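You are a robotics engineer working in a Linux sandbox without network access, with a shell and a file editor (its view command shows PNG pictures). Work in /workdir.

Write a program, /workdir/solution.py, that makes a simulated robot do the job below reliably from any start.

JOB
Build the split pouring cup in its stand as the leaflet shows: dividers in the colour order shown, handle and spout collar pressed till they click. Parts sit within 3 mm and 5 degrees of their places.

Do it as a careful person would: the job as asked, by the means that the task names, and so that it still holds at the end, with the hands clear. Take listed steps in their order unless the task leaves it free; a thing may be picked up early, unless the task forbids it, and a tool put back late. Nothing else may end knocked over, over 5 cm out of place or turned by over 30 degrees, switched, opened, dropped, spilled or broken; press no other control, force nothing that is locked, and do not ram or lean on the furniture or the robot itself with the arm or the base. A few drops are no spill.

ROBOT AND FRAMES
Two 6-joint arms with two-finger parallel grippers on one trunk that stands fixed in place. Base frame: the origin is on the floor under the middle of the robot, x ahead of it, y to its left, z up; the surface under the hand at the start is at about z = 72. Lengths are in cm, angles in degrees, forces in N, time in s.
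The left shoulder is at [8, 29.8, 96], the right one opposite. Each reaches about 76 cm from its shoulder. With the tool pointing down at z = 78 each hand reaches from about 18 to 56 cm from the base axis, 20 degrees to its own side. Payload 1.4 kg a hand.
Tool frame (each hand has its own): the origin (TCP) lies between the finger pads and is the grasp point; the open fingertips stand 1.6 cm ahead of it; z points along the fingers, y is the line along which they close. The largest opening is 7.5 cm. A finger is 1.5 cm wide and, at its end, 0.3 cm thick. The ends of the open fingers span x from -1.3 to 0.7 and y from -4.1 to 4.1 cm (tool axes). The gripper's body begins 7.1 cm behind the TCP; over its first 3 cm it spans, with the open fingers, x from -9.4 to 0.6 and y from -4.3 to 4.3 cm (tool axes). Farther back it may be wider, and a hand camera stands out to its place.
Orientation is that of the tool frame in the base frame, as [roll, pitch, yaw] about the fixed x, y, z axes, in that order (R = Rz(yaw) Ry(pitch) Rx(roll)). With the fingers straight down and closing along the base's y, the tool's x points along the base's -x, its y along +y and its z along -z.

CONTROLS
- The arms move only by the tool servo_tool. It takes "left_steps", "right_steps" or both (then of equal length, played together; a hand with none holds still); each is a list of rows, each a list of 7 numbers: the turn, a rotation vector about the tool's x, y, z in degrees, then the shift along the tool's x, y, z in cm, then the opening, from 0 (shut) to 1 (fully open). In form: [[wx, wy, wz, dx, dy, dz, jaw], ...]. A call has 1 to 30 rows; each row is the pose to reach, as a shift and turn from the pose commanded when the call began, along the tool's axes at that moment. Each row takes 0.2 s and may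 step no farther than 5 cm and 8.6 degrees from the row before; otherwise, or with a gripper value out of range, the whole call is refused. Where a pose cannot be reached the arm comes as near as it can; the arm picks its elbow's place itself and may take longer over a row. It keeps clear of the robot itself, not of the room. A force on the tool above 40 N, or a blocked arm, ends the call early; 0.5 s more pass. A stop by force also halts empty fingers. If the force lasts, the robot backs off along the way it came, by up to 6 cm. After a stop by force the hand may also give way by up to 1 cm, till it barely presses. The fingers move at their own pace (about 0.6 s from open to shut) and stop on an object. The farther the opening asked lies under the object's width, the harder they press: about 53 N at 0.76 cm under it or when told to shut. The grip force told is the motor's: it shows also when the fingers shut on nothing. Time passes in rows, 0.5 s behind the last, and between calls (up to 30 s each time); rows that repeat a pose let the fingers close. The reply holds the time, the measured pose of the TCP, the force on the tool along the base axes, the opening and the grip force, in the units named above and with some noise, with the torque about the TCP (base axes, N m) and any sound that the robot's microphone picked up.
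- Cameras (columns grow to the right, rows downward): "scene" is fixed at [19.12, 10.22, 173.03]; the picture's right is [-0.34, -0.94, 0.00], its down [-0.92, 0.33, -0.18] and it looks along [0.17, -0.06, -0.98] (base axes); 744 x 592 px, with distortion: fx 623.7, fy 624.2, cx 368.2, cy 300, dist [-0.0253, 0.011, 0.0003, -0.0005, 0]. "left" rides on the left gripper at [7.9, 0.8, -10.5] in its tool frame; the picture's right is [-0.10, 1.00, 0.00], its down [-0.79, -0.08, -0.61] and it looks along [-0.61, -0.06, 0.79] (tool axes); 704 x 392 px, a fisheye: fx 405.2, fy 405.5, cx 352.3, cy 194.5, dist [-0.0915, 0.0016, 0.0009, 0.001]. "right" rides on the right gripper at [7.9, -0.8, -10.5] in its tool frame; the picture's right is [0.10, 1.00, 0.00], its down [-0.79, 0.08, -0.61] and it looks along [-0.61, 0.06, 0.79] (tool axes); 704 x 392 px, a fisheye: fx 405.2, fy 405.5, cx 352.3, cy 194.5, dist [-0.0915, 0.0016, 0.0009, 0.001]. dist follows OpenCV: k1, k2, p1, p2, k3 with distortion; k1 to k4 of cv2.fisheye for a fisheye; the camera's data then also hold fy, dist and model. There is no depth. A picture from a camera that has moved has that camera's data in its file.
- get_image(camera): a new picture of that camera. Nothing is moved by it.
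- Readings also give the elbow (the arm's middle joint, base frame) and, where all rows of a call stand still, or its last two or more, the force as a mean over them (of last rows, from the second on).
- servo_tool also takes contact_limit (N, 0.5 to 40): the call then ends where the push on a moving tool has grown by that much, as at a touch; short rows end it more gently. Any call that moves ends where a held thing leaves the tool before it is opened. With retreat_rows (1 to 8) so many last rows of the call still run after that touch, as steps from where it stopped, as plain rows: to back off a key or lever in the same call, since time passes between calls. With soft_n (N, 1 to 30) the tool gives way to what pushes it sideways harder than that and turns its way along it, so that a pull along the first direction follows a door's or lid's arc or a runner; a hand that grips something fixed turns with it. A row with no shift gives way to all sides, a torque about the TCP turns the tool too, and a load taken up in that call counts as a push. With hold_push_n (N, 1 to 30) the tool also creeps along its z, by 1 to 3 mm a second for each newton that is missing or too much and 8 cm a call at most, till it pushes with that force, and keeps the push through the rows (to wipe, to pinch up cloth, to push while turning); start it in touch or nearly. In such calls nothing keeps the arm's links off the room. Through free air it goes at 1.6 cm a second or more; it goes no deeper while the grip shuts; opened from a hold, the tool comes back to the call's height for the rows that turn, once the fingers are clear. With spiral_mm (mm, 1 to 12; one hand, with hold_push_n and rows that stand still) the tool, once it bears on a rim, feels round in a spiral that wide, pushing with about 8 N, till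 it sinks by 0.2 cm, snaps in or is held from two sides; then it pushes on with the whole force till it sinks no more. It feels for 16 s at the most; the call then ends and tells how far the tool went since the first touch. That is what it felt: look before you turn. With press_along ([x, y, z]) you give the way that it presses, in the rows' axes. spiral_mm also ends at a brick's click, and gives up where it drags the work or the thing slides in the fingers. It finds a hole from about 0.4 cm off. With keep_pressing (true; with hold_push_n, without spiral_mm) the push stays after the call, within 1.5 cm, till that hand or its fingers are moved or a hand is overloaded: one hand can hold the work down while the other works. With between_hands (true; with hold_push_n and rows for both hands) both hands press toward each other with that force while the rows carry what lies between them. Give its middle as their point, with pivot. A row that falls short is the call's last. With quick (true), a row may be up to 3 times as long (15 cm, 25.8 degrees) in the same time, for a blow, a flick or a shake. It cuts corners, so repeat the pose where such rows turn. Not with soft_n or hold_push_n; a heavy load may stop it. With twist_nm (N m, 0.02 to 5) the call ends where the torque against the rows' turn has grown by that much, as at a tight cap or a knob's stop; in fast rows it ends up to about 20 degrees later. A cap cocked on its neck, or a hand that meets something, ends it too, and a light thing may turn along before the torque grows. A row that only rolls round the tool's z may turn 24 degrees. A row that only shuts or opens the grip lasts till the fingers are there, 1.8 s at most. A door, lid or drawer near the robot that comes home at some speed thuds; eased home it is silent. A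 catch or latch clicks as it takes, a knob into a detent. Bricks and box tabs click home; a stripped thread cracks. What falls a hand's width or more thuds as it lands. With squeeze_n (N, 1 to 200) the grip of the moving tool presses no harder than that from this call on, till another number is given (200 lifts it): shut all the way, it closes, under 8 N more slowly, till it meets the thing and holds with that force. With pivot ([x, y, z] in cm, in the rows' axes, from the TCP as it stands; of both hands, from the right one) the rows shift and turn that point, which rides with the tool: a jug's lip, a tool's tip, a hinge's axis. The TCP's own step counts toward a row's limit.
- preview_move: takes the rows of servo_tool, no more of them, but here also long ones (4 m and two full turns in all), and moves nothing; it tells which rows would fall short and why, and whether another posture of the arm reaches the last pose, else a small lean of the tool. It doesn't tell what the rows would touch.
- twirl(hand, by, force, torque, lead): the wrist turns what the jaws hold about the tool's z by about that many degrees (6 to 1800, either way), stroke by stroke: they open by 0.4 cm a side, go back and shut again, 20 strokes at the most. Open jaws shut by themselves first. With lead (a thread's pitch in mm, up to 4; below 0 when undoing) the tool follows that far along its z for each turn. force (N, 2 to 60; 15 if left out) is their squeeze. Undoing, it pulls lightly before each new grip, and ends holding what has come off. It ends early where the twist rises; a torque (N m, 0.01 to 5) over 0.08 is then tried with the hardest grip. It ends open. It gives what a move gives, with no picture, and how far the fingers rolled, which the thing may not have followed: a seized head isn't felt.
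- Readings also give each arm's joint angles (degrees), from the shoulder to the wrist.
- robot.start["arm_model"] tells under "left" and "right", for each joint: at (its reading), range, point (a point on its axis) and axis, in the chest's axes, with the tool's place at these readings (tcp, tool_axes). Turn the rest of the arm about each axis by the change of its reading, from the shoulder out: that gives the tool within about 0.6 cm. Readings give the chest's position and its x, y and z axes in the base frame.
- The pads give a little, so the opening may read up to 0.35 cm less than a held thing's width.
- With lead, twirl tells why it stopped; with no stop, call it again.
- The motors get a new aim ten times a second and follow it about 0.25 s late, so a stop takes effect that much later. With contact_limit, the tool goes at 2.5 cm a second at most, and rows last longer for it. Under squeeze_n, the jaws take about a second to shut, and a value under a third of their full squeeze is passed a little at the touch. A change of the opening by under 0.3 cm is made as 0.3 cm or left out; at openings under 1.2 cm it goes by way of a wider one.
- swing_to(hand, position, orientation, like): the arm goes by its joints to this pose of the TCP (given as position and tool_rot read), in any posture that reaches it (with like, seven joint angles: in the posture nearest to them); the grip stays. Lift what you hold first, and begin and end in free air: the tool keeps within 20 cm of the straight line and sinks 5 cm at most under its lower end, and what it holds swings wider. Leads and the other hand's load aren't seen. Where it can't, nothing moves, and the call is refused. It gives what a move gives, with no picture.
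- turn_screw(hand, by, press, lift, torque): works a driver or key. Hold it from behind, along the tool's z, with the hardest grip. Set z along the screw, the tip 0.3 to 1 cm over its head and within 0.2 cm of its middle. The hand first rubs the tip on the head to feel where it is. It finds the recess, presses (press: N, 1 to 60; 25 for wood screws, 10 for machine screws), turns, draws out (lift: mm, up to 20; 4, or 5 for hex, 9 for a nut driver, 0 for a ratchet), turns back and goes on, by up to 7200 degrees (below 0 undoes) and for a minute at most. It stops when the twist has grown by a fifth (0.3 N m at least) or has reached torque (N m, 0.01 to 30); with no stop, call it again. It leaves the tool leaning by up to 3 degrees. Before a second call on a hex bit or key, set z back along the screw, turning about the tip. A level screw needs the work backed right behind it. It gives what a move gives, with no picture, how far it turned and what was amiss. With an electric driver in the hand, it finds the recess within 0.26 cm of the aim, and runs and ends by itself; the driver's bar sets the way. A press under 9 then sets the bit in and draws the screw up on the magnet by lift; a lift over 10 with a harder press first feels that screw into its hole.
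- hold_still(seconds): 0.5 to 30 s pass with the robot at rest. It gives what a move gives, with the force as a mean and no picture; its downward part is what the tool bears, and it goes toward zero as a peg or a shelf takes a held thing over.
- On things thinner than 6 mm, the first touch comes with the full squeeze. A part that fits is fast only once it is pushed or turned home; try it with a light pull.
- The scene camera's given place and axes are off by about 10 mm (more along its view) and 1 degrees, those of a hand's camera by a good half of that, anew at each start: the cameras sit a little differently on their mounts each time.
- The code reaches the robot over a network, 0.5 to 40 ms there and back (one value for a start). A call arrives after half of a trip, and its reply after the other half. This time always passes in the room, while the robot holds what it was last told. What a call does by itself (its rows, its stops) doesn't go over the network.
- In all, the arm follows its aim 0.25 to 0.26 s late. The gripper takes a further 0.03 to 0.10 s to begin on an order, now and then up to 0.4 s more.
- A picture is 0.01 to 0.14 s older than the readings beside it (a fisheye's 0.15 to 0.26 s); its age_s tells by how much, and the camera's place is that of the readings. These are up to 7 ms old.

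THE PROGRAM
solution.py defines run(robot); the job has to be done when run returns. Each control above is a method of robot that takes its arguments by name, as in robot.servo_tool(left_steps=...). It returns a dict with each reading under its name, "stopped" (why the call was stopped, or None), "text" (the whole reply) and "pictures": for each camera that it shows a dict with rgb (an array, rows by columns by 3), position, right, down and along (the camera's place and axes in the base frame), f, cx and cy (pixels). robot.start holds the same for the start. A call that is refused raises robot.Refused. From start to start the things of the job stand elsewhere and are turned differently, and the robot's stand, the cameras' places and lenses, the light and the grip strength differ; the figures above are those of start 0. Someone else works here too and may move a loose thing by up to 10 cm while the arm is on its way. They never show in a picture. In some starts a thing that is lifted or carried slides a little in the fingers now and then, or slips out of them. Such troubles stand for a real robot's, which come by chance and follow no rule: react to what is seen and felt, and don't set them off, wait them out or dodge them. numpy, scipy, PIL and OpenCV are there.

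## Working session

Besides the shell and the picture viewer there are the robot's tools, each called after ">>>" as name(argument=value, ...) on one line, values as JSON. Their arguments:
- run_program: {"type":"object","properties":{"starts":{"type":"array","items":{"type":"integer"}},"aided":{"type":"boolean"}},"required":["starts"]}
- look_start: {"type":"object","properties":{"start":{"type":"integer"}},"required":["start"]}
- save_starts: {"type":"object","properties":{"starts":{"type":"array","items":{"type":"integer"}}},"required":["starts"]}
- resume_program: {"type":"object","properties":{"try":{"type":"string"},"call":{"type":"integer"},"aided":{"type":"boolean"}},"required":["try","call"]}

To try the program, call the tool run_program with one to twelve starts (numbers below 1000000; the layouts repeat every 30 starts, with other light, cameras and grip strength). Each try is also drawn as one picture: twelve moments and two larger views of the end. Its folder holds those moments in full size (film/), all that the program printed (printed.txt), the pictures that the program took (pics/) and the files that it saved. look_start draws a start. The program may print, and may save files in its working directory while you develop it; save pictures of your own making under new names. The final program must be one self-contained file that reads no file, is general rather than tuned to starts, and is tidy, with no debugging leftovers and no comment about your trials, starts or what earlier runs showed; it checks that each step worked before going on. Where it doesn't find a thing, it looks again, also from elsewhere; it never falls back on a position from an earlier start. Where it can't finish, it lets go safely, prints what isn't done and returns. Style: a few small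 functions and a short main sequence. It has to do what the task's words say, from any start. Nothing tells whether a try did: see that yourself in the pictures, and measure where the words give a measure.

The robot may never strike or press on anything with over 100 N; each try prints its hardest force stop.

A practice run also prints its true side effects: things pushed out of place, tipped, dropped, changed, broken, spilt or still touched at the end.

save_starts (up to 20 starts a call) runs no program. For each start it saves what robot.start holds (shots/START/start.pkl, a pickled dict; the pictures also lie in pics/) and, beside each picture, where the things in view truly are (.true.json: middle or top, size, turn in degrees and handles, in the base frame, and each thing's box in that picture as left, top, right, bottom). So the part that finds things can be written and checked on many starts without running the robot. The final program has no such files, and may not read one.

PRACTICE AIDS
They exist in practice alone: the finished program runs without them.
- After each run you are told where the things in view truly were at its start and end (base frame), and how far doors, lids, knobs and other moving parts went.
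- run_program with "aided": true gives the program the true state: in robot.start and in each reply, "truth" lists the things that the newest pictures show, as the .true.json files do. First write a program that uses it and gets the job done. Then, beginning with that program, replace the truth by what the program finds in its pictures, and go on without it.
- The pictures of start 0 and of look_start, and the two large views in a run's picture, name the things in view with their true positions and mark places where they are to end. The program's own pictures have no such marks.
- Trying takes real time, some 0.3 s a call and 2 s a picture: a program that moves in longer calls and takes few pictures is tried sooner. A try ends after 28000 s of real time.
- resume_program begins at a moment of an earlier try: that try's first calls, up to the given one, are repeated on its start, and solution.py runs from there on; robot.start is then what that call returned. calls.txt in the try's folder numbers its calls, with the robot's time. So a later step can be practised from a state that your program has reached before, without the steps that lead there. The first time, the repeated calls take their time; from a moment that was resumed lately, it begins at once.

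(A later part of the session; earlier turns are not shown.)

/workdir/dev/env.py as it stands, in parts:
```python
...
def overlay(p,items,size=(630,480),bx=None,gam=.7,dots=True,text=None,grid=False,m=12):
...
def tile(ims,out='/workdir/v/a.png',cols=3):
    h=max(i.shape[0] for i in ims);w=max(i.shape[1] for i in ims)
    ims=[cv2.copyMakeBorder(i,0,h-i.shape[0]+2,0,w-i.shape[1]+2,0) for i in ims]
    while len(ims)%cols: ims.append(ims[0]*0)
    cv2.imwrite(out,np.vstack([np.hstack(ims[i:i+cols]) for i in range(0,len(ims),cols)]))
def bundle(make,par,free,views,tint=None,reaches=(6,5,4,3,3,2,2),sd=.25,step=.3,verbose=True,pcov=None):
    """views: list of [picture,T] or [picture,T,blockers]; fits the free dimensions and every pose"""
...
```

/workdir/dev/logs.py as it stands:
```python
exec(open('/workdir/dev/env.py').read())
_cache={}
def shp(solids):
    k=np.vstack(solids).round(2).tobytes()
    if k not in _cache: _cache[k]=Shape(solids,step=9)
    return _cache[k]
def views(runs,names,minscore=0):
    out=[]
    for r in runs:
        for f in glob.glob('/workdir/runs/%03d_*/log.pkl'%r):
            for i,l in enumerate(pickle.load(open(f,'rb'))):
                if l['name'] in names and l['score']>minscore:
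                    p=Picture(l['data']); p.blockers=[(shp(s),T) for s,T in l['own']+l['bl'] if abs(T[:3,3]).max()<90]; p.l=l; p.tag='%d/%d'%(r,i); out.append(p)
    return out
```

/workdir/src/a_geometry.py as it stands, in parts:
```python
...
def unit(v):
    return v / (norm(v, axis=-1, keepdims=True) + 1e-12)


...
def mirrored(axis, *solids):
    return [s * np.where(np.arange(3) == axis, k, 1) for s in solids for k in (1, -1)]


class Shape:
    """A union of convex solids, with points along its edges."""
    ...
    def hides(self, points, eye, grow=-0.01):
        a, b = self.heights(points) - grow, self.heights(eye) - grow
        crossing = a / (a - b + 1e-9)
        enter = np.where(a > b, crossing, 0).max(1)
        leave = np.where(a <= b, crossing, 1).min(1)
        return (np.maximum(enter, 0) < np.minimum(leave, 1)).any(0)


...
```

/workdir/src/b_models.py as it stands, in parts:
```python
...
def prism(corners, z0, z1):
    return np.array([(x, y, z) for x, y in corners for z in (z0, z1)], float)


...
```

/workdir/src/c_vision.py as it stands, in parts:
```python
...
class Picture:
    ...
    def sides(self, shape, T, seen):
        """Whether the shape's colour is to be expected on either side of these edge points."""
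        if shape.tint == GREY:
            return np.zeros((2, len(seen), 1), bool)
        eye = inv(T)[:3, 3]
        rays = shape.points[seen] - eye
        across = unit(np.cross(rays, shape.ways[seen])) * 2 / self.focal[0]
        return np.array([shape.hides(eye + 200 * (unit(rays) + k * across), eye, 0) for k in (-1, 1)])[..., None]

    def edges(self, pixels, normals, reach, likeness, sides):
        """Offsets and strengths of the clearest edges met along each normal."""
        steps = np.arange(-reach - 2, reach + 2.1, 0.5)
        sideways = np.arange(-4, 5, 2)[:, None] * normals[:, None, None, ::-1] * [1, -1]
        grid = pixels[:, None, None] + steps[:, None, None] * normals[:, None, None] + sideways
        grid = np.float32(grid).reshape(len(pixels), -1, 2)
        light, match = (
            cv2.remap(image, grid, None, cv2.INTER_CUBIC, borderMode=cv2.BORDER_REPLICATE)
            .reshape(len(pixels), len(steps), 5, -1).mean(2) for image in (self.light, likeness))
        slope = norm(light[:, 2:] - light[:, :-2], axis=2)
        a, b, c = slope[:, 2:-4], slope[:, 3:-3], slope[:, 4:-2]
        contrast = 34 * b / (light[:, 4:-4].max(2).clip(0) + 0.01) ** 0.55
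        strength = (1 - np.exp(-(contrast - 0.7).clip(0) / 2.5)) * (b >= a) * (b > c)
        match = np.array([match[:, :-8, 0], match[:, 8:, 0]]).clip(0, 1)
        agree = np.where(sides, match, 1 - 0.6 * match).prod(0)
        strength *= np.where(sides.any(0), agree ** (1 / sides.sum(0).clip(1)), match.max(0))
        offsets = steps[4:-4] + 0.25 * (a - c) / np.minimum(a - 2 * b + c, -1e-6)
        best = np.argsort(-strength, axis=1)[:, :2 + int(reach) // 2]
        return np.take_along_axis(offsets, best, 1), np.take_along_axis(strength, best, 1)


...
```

View /workdir/v/a.png

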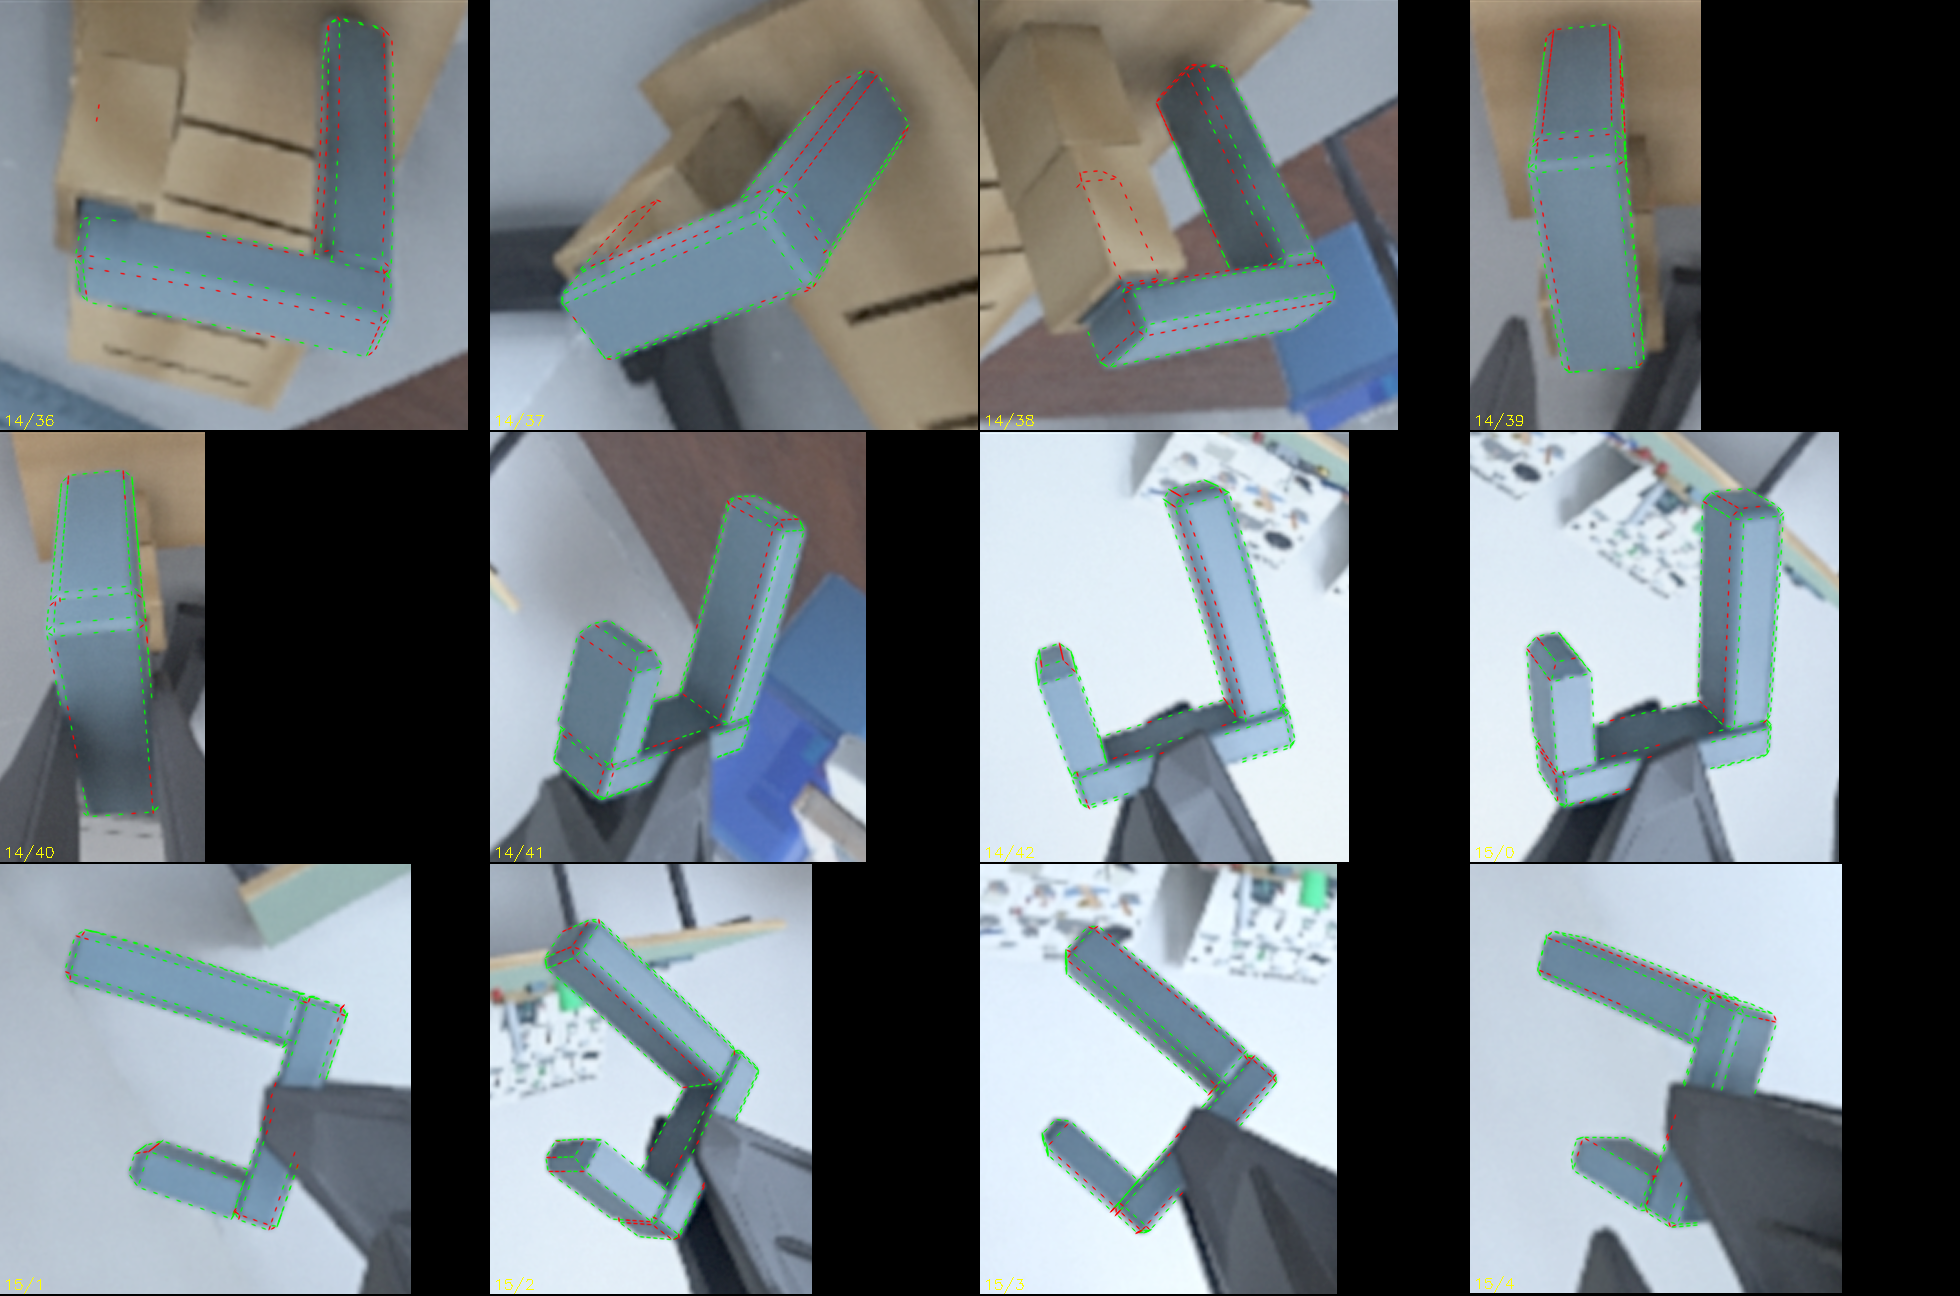

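View /workdir/v/b.png

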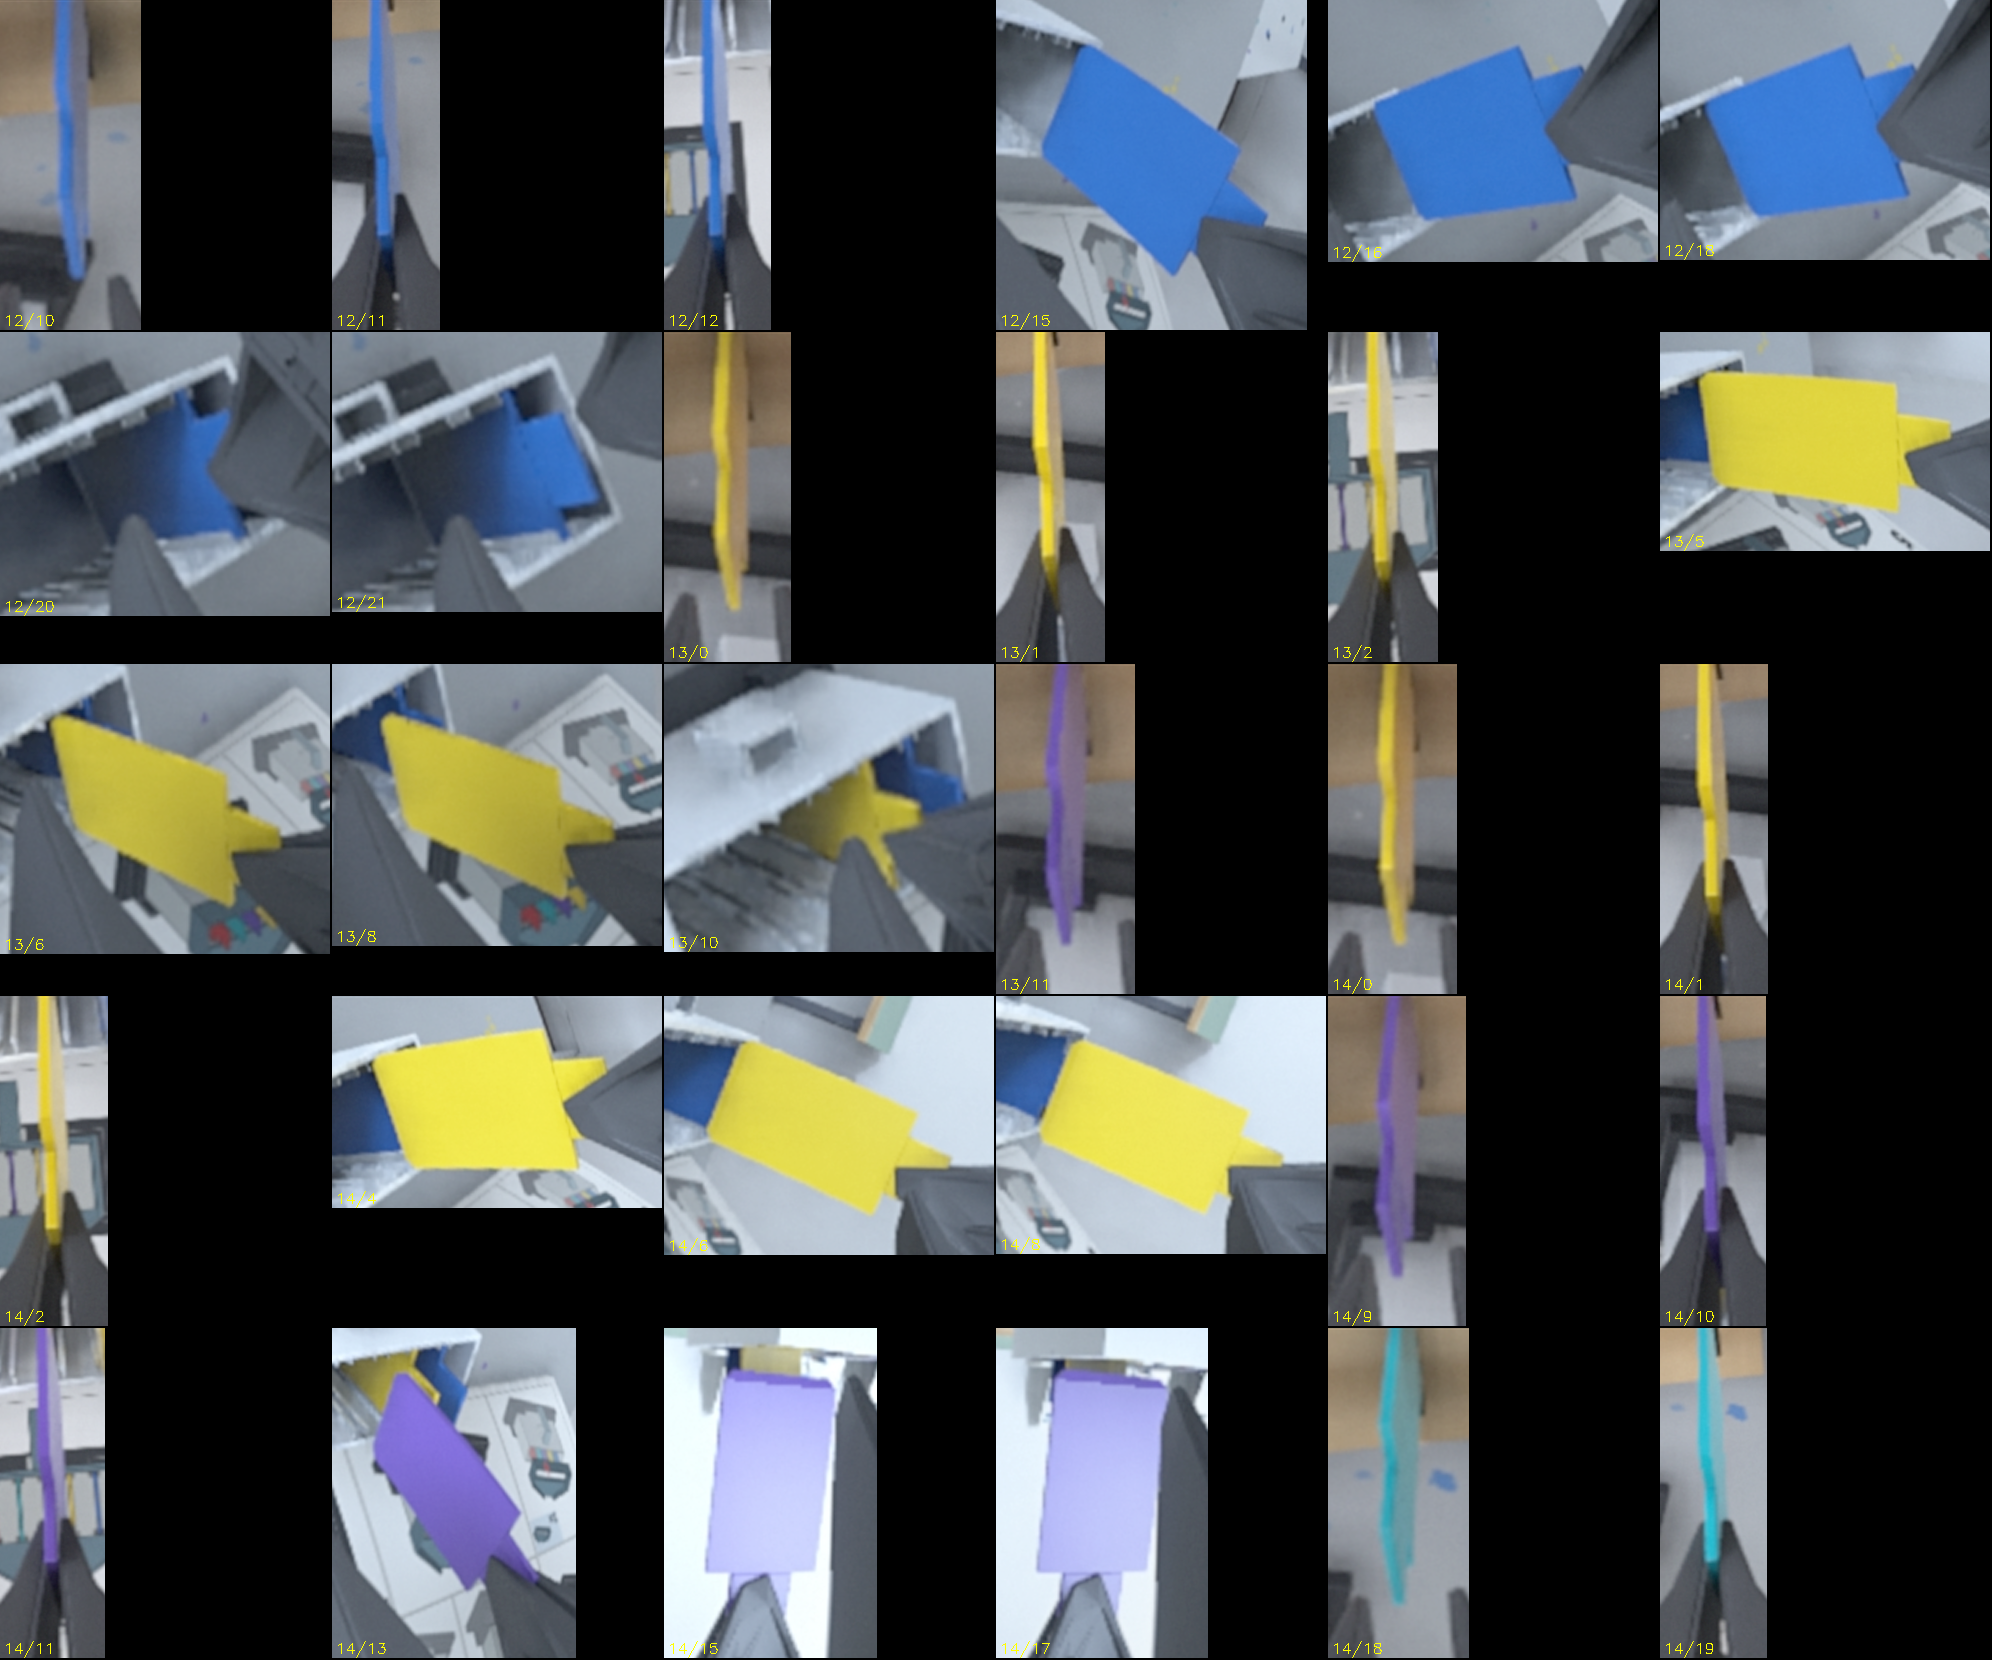

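```bash
cd /workdir; cat > dev/m_d.py <<'E'
exec(open('/workdir/dev/logs.py').read())
def make(t,w,h,tw,top,ch,bt,bw):
    return [np.vstack([box(-t,t,-w,w,ch,h),box(-bt,bt,-bw,bw,0,0)[::2]]),box(-t,t,-tw,tw,h,top)]
par=dict(t=.15,w=2.35,h=7.9,tw=1.35,top=9.9,ch=.4,bt=.05,bw=2.2)
for col in ('yellow','purple','blue','teal','red'):
    V=[p for p in views(range(11,17),[col]) if abs(unit(inv(p.l['T'])[:3,3])[0])>.2 and p.l['score']>.4]; W=[[p,p.l['T']] for p in V]
    print(col,len(V)); q=bundle(make,par,[k for k in par if k not in('top',)],W,TINTS[col],step=.15,reaches=(5,4,3,3,2,2,2,2),sd=.1)
    if col=='yellow': sh=Shape(make(**q),TINTS[col],.25); ims=[overlay(p,[(sh,T)],size=(530,430),text=p.tag,m=15) for p,T in W[:4]]
    if col=='purple': sh=Shape(make(**q),TINTS[col],.25); ims+=[overlay(p,[(sh,T)],size=(530,430),text=p.tag,m=15) for p,T in W[:4]]
tile(ims,cols=4)
E
OMP_NUM_THREADS=1 python3 dev/m_d.py &
cat > dev/v_c.py <<'E'
exec(open('/workdir/dev/logs.py').read())
V=views(range(11,17),['collar']); print([p.tag for p in V])
tile([overlay(p,[(SHAPES[p.l['name']],p.l['T'])],size=(490,400),dots=False,text=p.tag,m=10) for p in V[:16]],cols=4,out='/workdir/v/b.png')
E
OMP_NUM_THREADS=1 python3 dev/v_c.py; wait
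```

```text
['11/4', '16/0', '16/1', '16/2', '16/3', '16/4', '16/5', '16/6', '16/7', '16/8', '16/9', '16/10', '16/11', '16/12', '16/13', '16/14']
yellow 7
t=-0.00(0.00) w=2.37(0.01) h=7.90(0.01) tw=1.32(0.01) ch=0.72(0.07) bt=0.00(0.00) bw=2.26(0.01) score 0.706
purple 3
t=0.00(0.00) w=2.35(0.01) h=7.81(0.01) tw=1.32(0.01) ch=0.64(0.03) bt=-0.00(0.01) bw=1.97(0.02) score 0.531
blue 5
t=0.00(0.00) w=2.38(0.01) h=7.84(0.01) tw=1.33(0.01) ch=0.29(0.03) bt=0.00(0.01) bw=1.89(0.03) score 0.655
teal 3
t=-0.00(0.01) w=2.43(0.02) h=7.90(0.02) tw=1.31(0.01) ch=0.42(0.10) bt=0.00(0.01) bw=2.43(0.02) score 0.465
red 3
t=-0.00(0.00) w=2.45(0.01) h=8.03(0.01) tw=1.37(0.01) ch=0.56(0.03) bt=-0.00(0.01) bw=2.25(0.02) score 0.681
```

View /workdir/v/b.png

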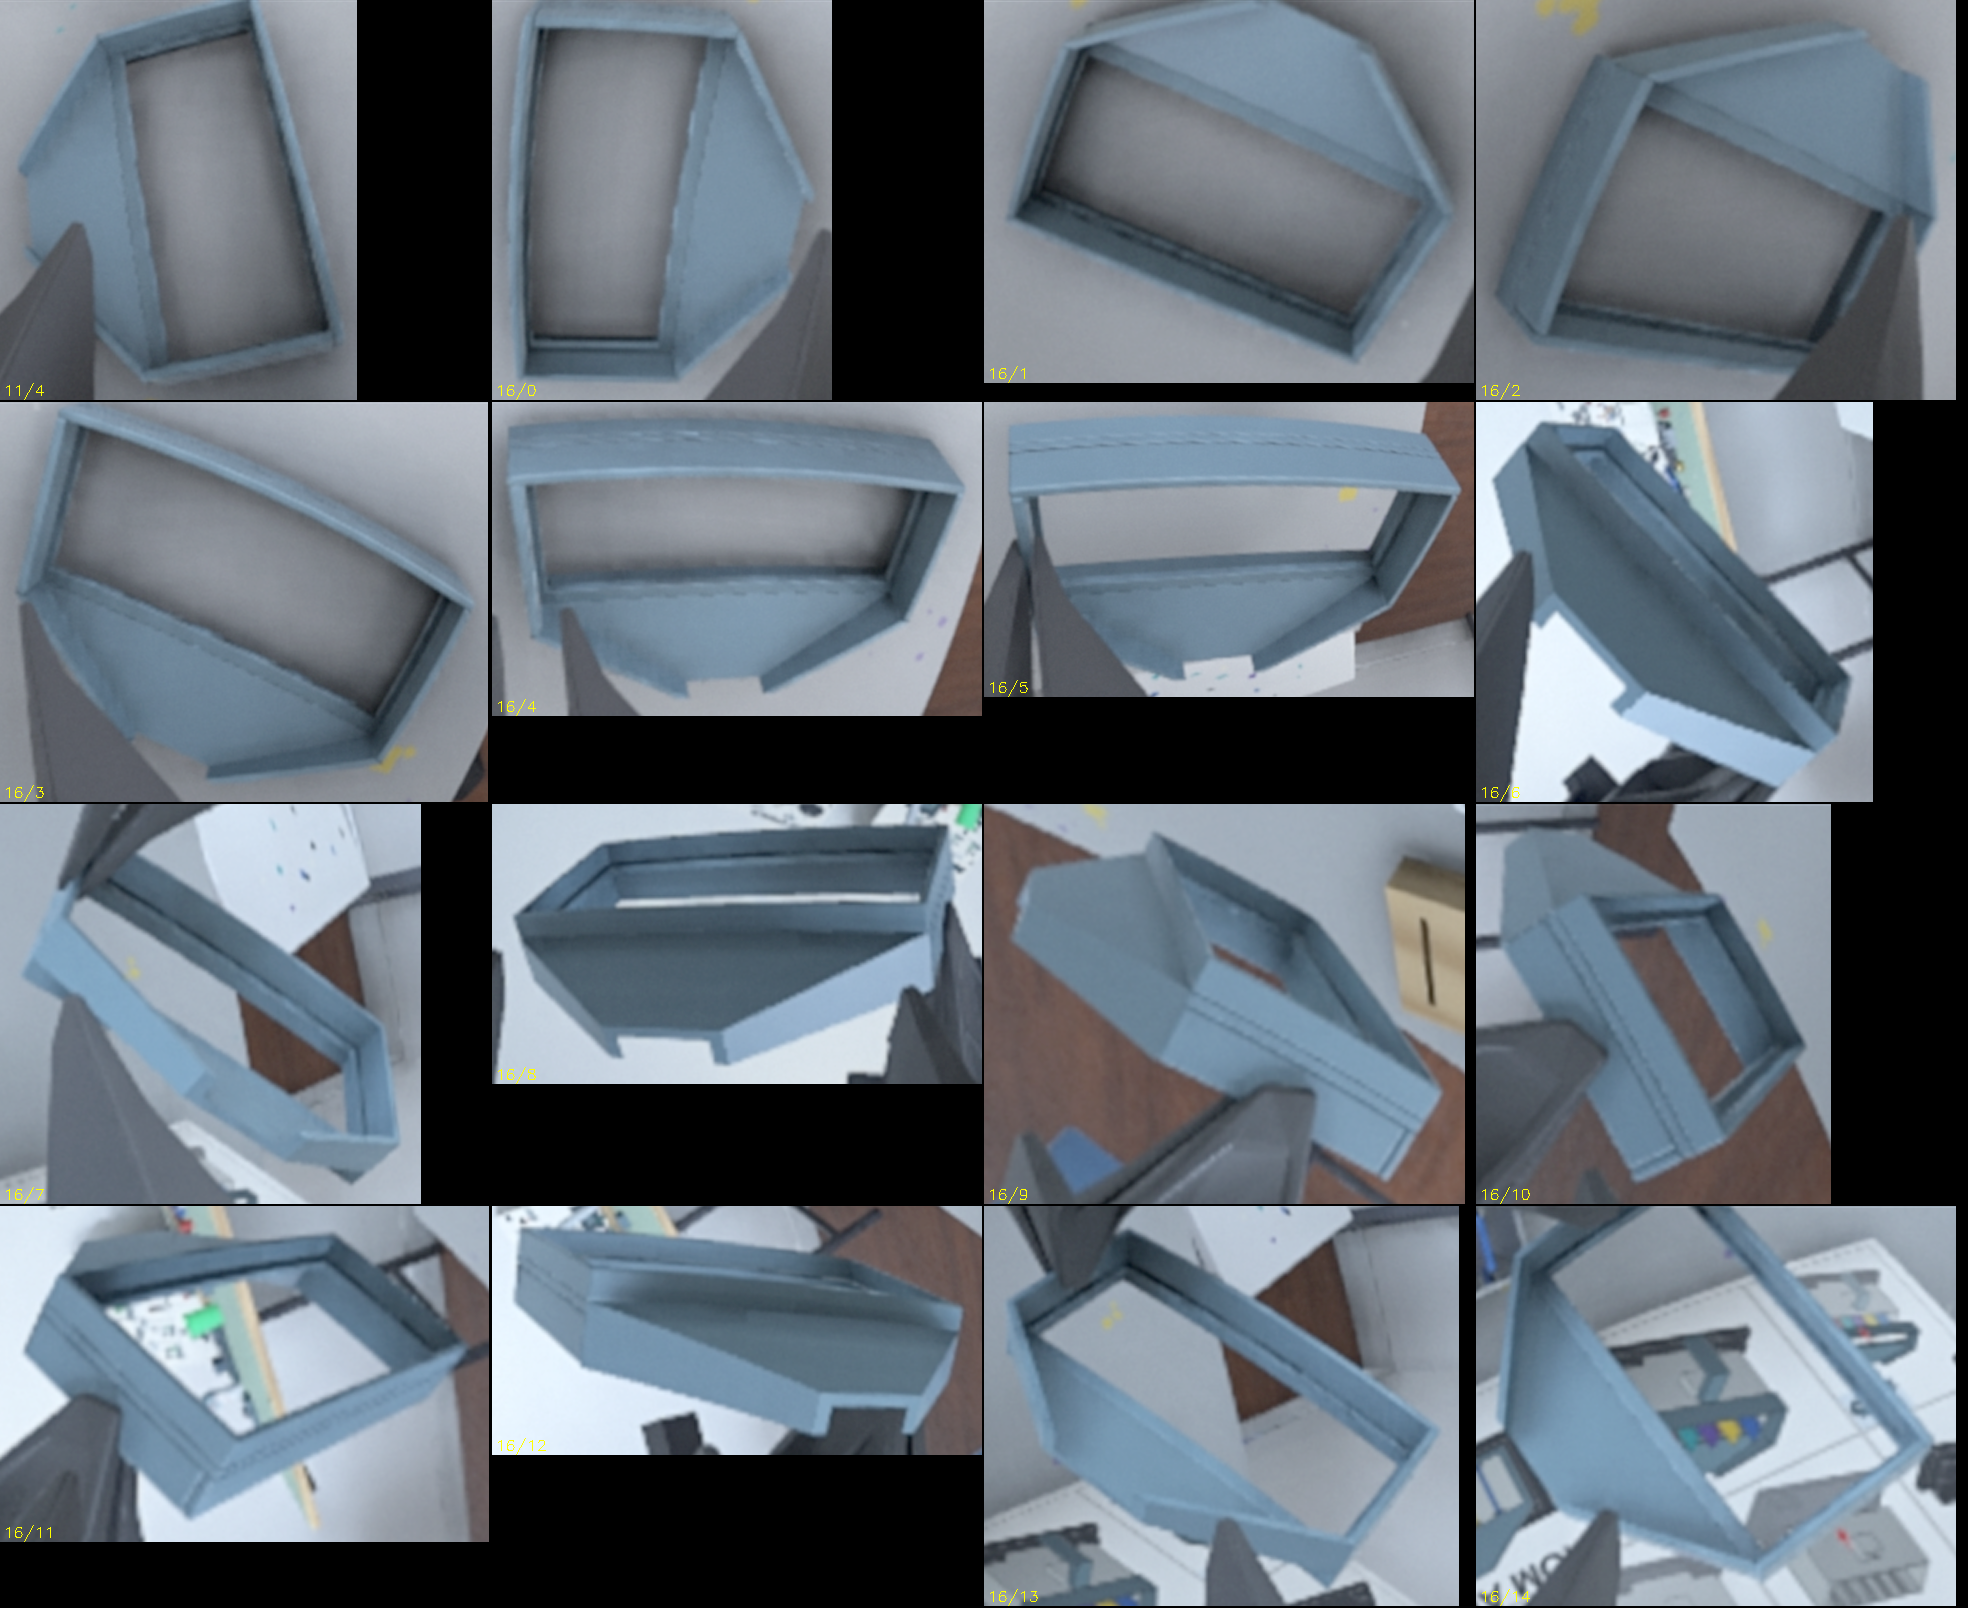

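```bash
cd /workdir; python3 - <<'E'
s=open('src/c_vision.py').read()
s=s.replace("across = unit(np.cross(rays, shape.ways[seen])) * 2 / self.focal[0]","across = unit(np.cross(rays, shape.ways[seen])) * 0.3 / self.focal[0]")
s=s.replace("shape.hides(eye + 200 * (unit(rays) + k * across), eye, 0)","shape.hides(eye + 90 * (unit(rays) + k * across), eye, 0)")
s=s.replace('''        agree = np.where(sides, match, 1 - 0.6 * match).prod(0)
        strength *= np.where(sides.any(0), agree ** (1 / sides.sum(0).clip(1)), match.max(0))
''','''        strength *= np.where(sides.any(0), np.where(sides, match, 1 - 0.6 * match).min(0), match.max(0))
''')
open('src/c_vision.py','w').write(s)
E
OMP_NUM_THREADS=1 python3 dev/m_d.py &
cat > dev/m_c.py <<'E'
exec(open('/workdir/dev/logs.py').read())
def make(X,Y,xi,yi,H,z1,z2,lx,ly,sx,sy,sxi,syi,sz0,sz1,pz,wz,wy,py):
    frame=([box(-X,X,-Y,-yi,0,H),box(-X,X,yi,Y,0,z2)]+mirrored(0,box(xi,X,-yi,Y,0,H),box(lx,xi,-yi,yi,z1,z2))+mirrored(1,box(-lx,lx,ly,yi,z1,z2)))
    wing=np.vstack([prism([(X,Y),(X-.13,wy)],wz,H),prism([(sx,sy),(sxi,syi)],sz0,sz1)])
    plate=np.vstack([prism([(xi,Y),(-xi,Y)],z1,z2),prism([(sxi,py),(-sxi,py)],sz0,pz)])
    return frame+mirrored(0,wing)+[plate]
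par=dict(X=6.25,Y=2.93,xi=6.03,yi=2.72,H=2.3,z1=.8,z2=1.0,lx=5.75,ly=2.45,sx=1.48,sy=6.1,sxi=1.33,syi=5.95,sz0=1.8,sz1=2.8,pz=2.0,wz=.85,wy=2.76,py=6.0)
V=views([11,16],['collar']); W=[[p,p.l['T']] for p in V]
par=bundle(make,par,[k for k in par if k not in('X',)],W,SLATE,step=.3,reaches=(4,3,3,2,2,2,2),sd=.05)
sh=Shape(make(**par),SLATE,.25)
tile([overlay(p,[(sh,T)],size=(650,500),text=p.tag,m=10) for p,T in W[3:15:1]][:9],cols=3,out='/workdir/v/b.png')
E
OMP_NUM_THREADS=1 python3 dev/m_c.py; wait
```

```text
yellow 7
t=0.14(0.01) w=2.35(0.01) h=7.92(0.01) tw=1.28(0.01) ch=0.40(0.02) bt=0.05(0.03) bw=1.96(0.02) score 0.628
purple 3
t=0.10(0.01) w=2.25(0.01) h=7.92(0.02) tw=1.20(0.01) ch=0.43(0.03) bt=0.06(0.03) bw=1.94(0.03) score 0.508
blue 5
t=0.00(0.00) w=2.37(0.01) h=7.86(0.01) tw=1.31(0.01) ch=0.32(0.04) bt=-0.01(0.02) bw=1.91(0.03) score 0.667
teal 3
t=0.00(0.00) w=2.43(0.02) h=7.90(0.02) tw=1.32(0.01) ch=0.39(0.10) bt=0.00(0.01) bw=2.41(0.03) score 0.49
red 3
t=0.00(0.00) w=2.43(0.01) h=7.97(0.01) tw=1.36(0.01) ch=0.57(0.03) bt=0.00(0.01) bw=2.26(0.02) score 0.697
Y=2.96(0.00) xi=6.01(0.00) yi=2.73(0.00) H=2.33(0.00) z1=0.79(0.00) z2=1.07(0.00) lx=5.73(0.00) ly=2.43(0.00) sx=1.69(0.01) sy=6.12(0.01) sxi=1.30(0.01) syi=6.12(0.01) sz0=1.77(0.01) sz1=2.78(0.01) pz=2.07(0.01) wz=0.77(0.01) wy=2.77(0.01) py=6.11(0.01) score 0.525
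```

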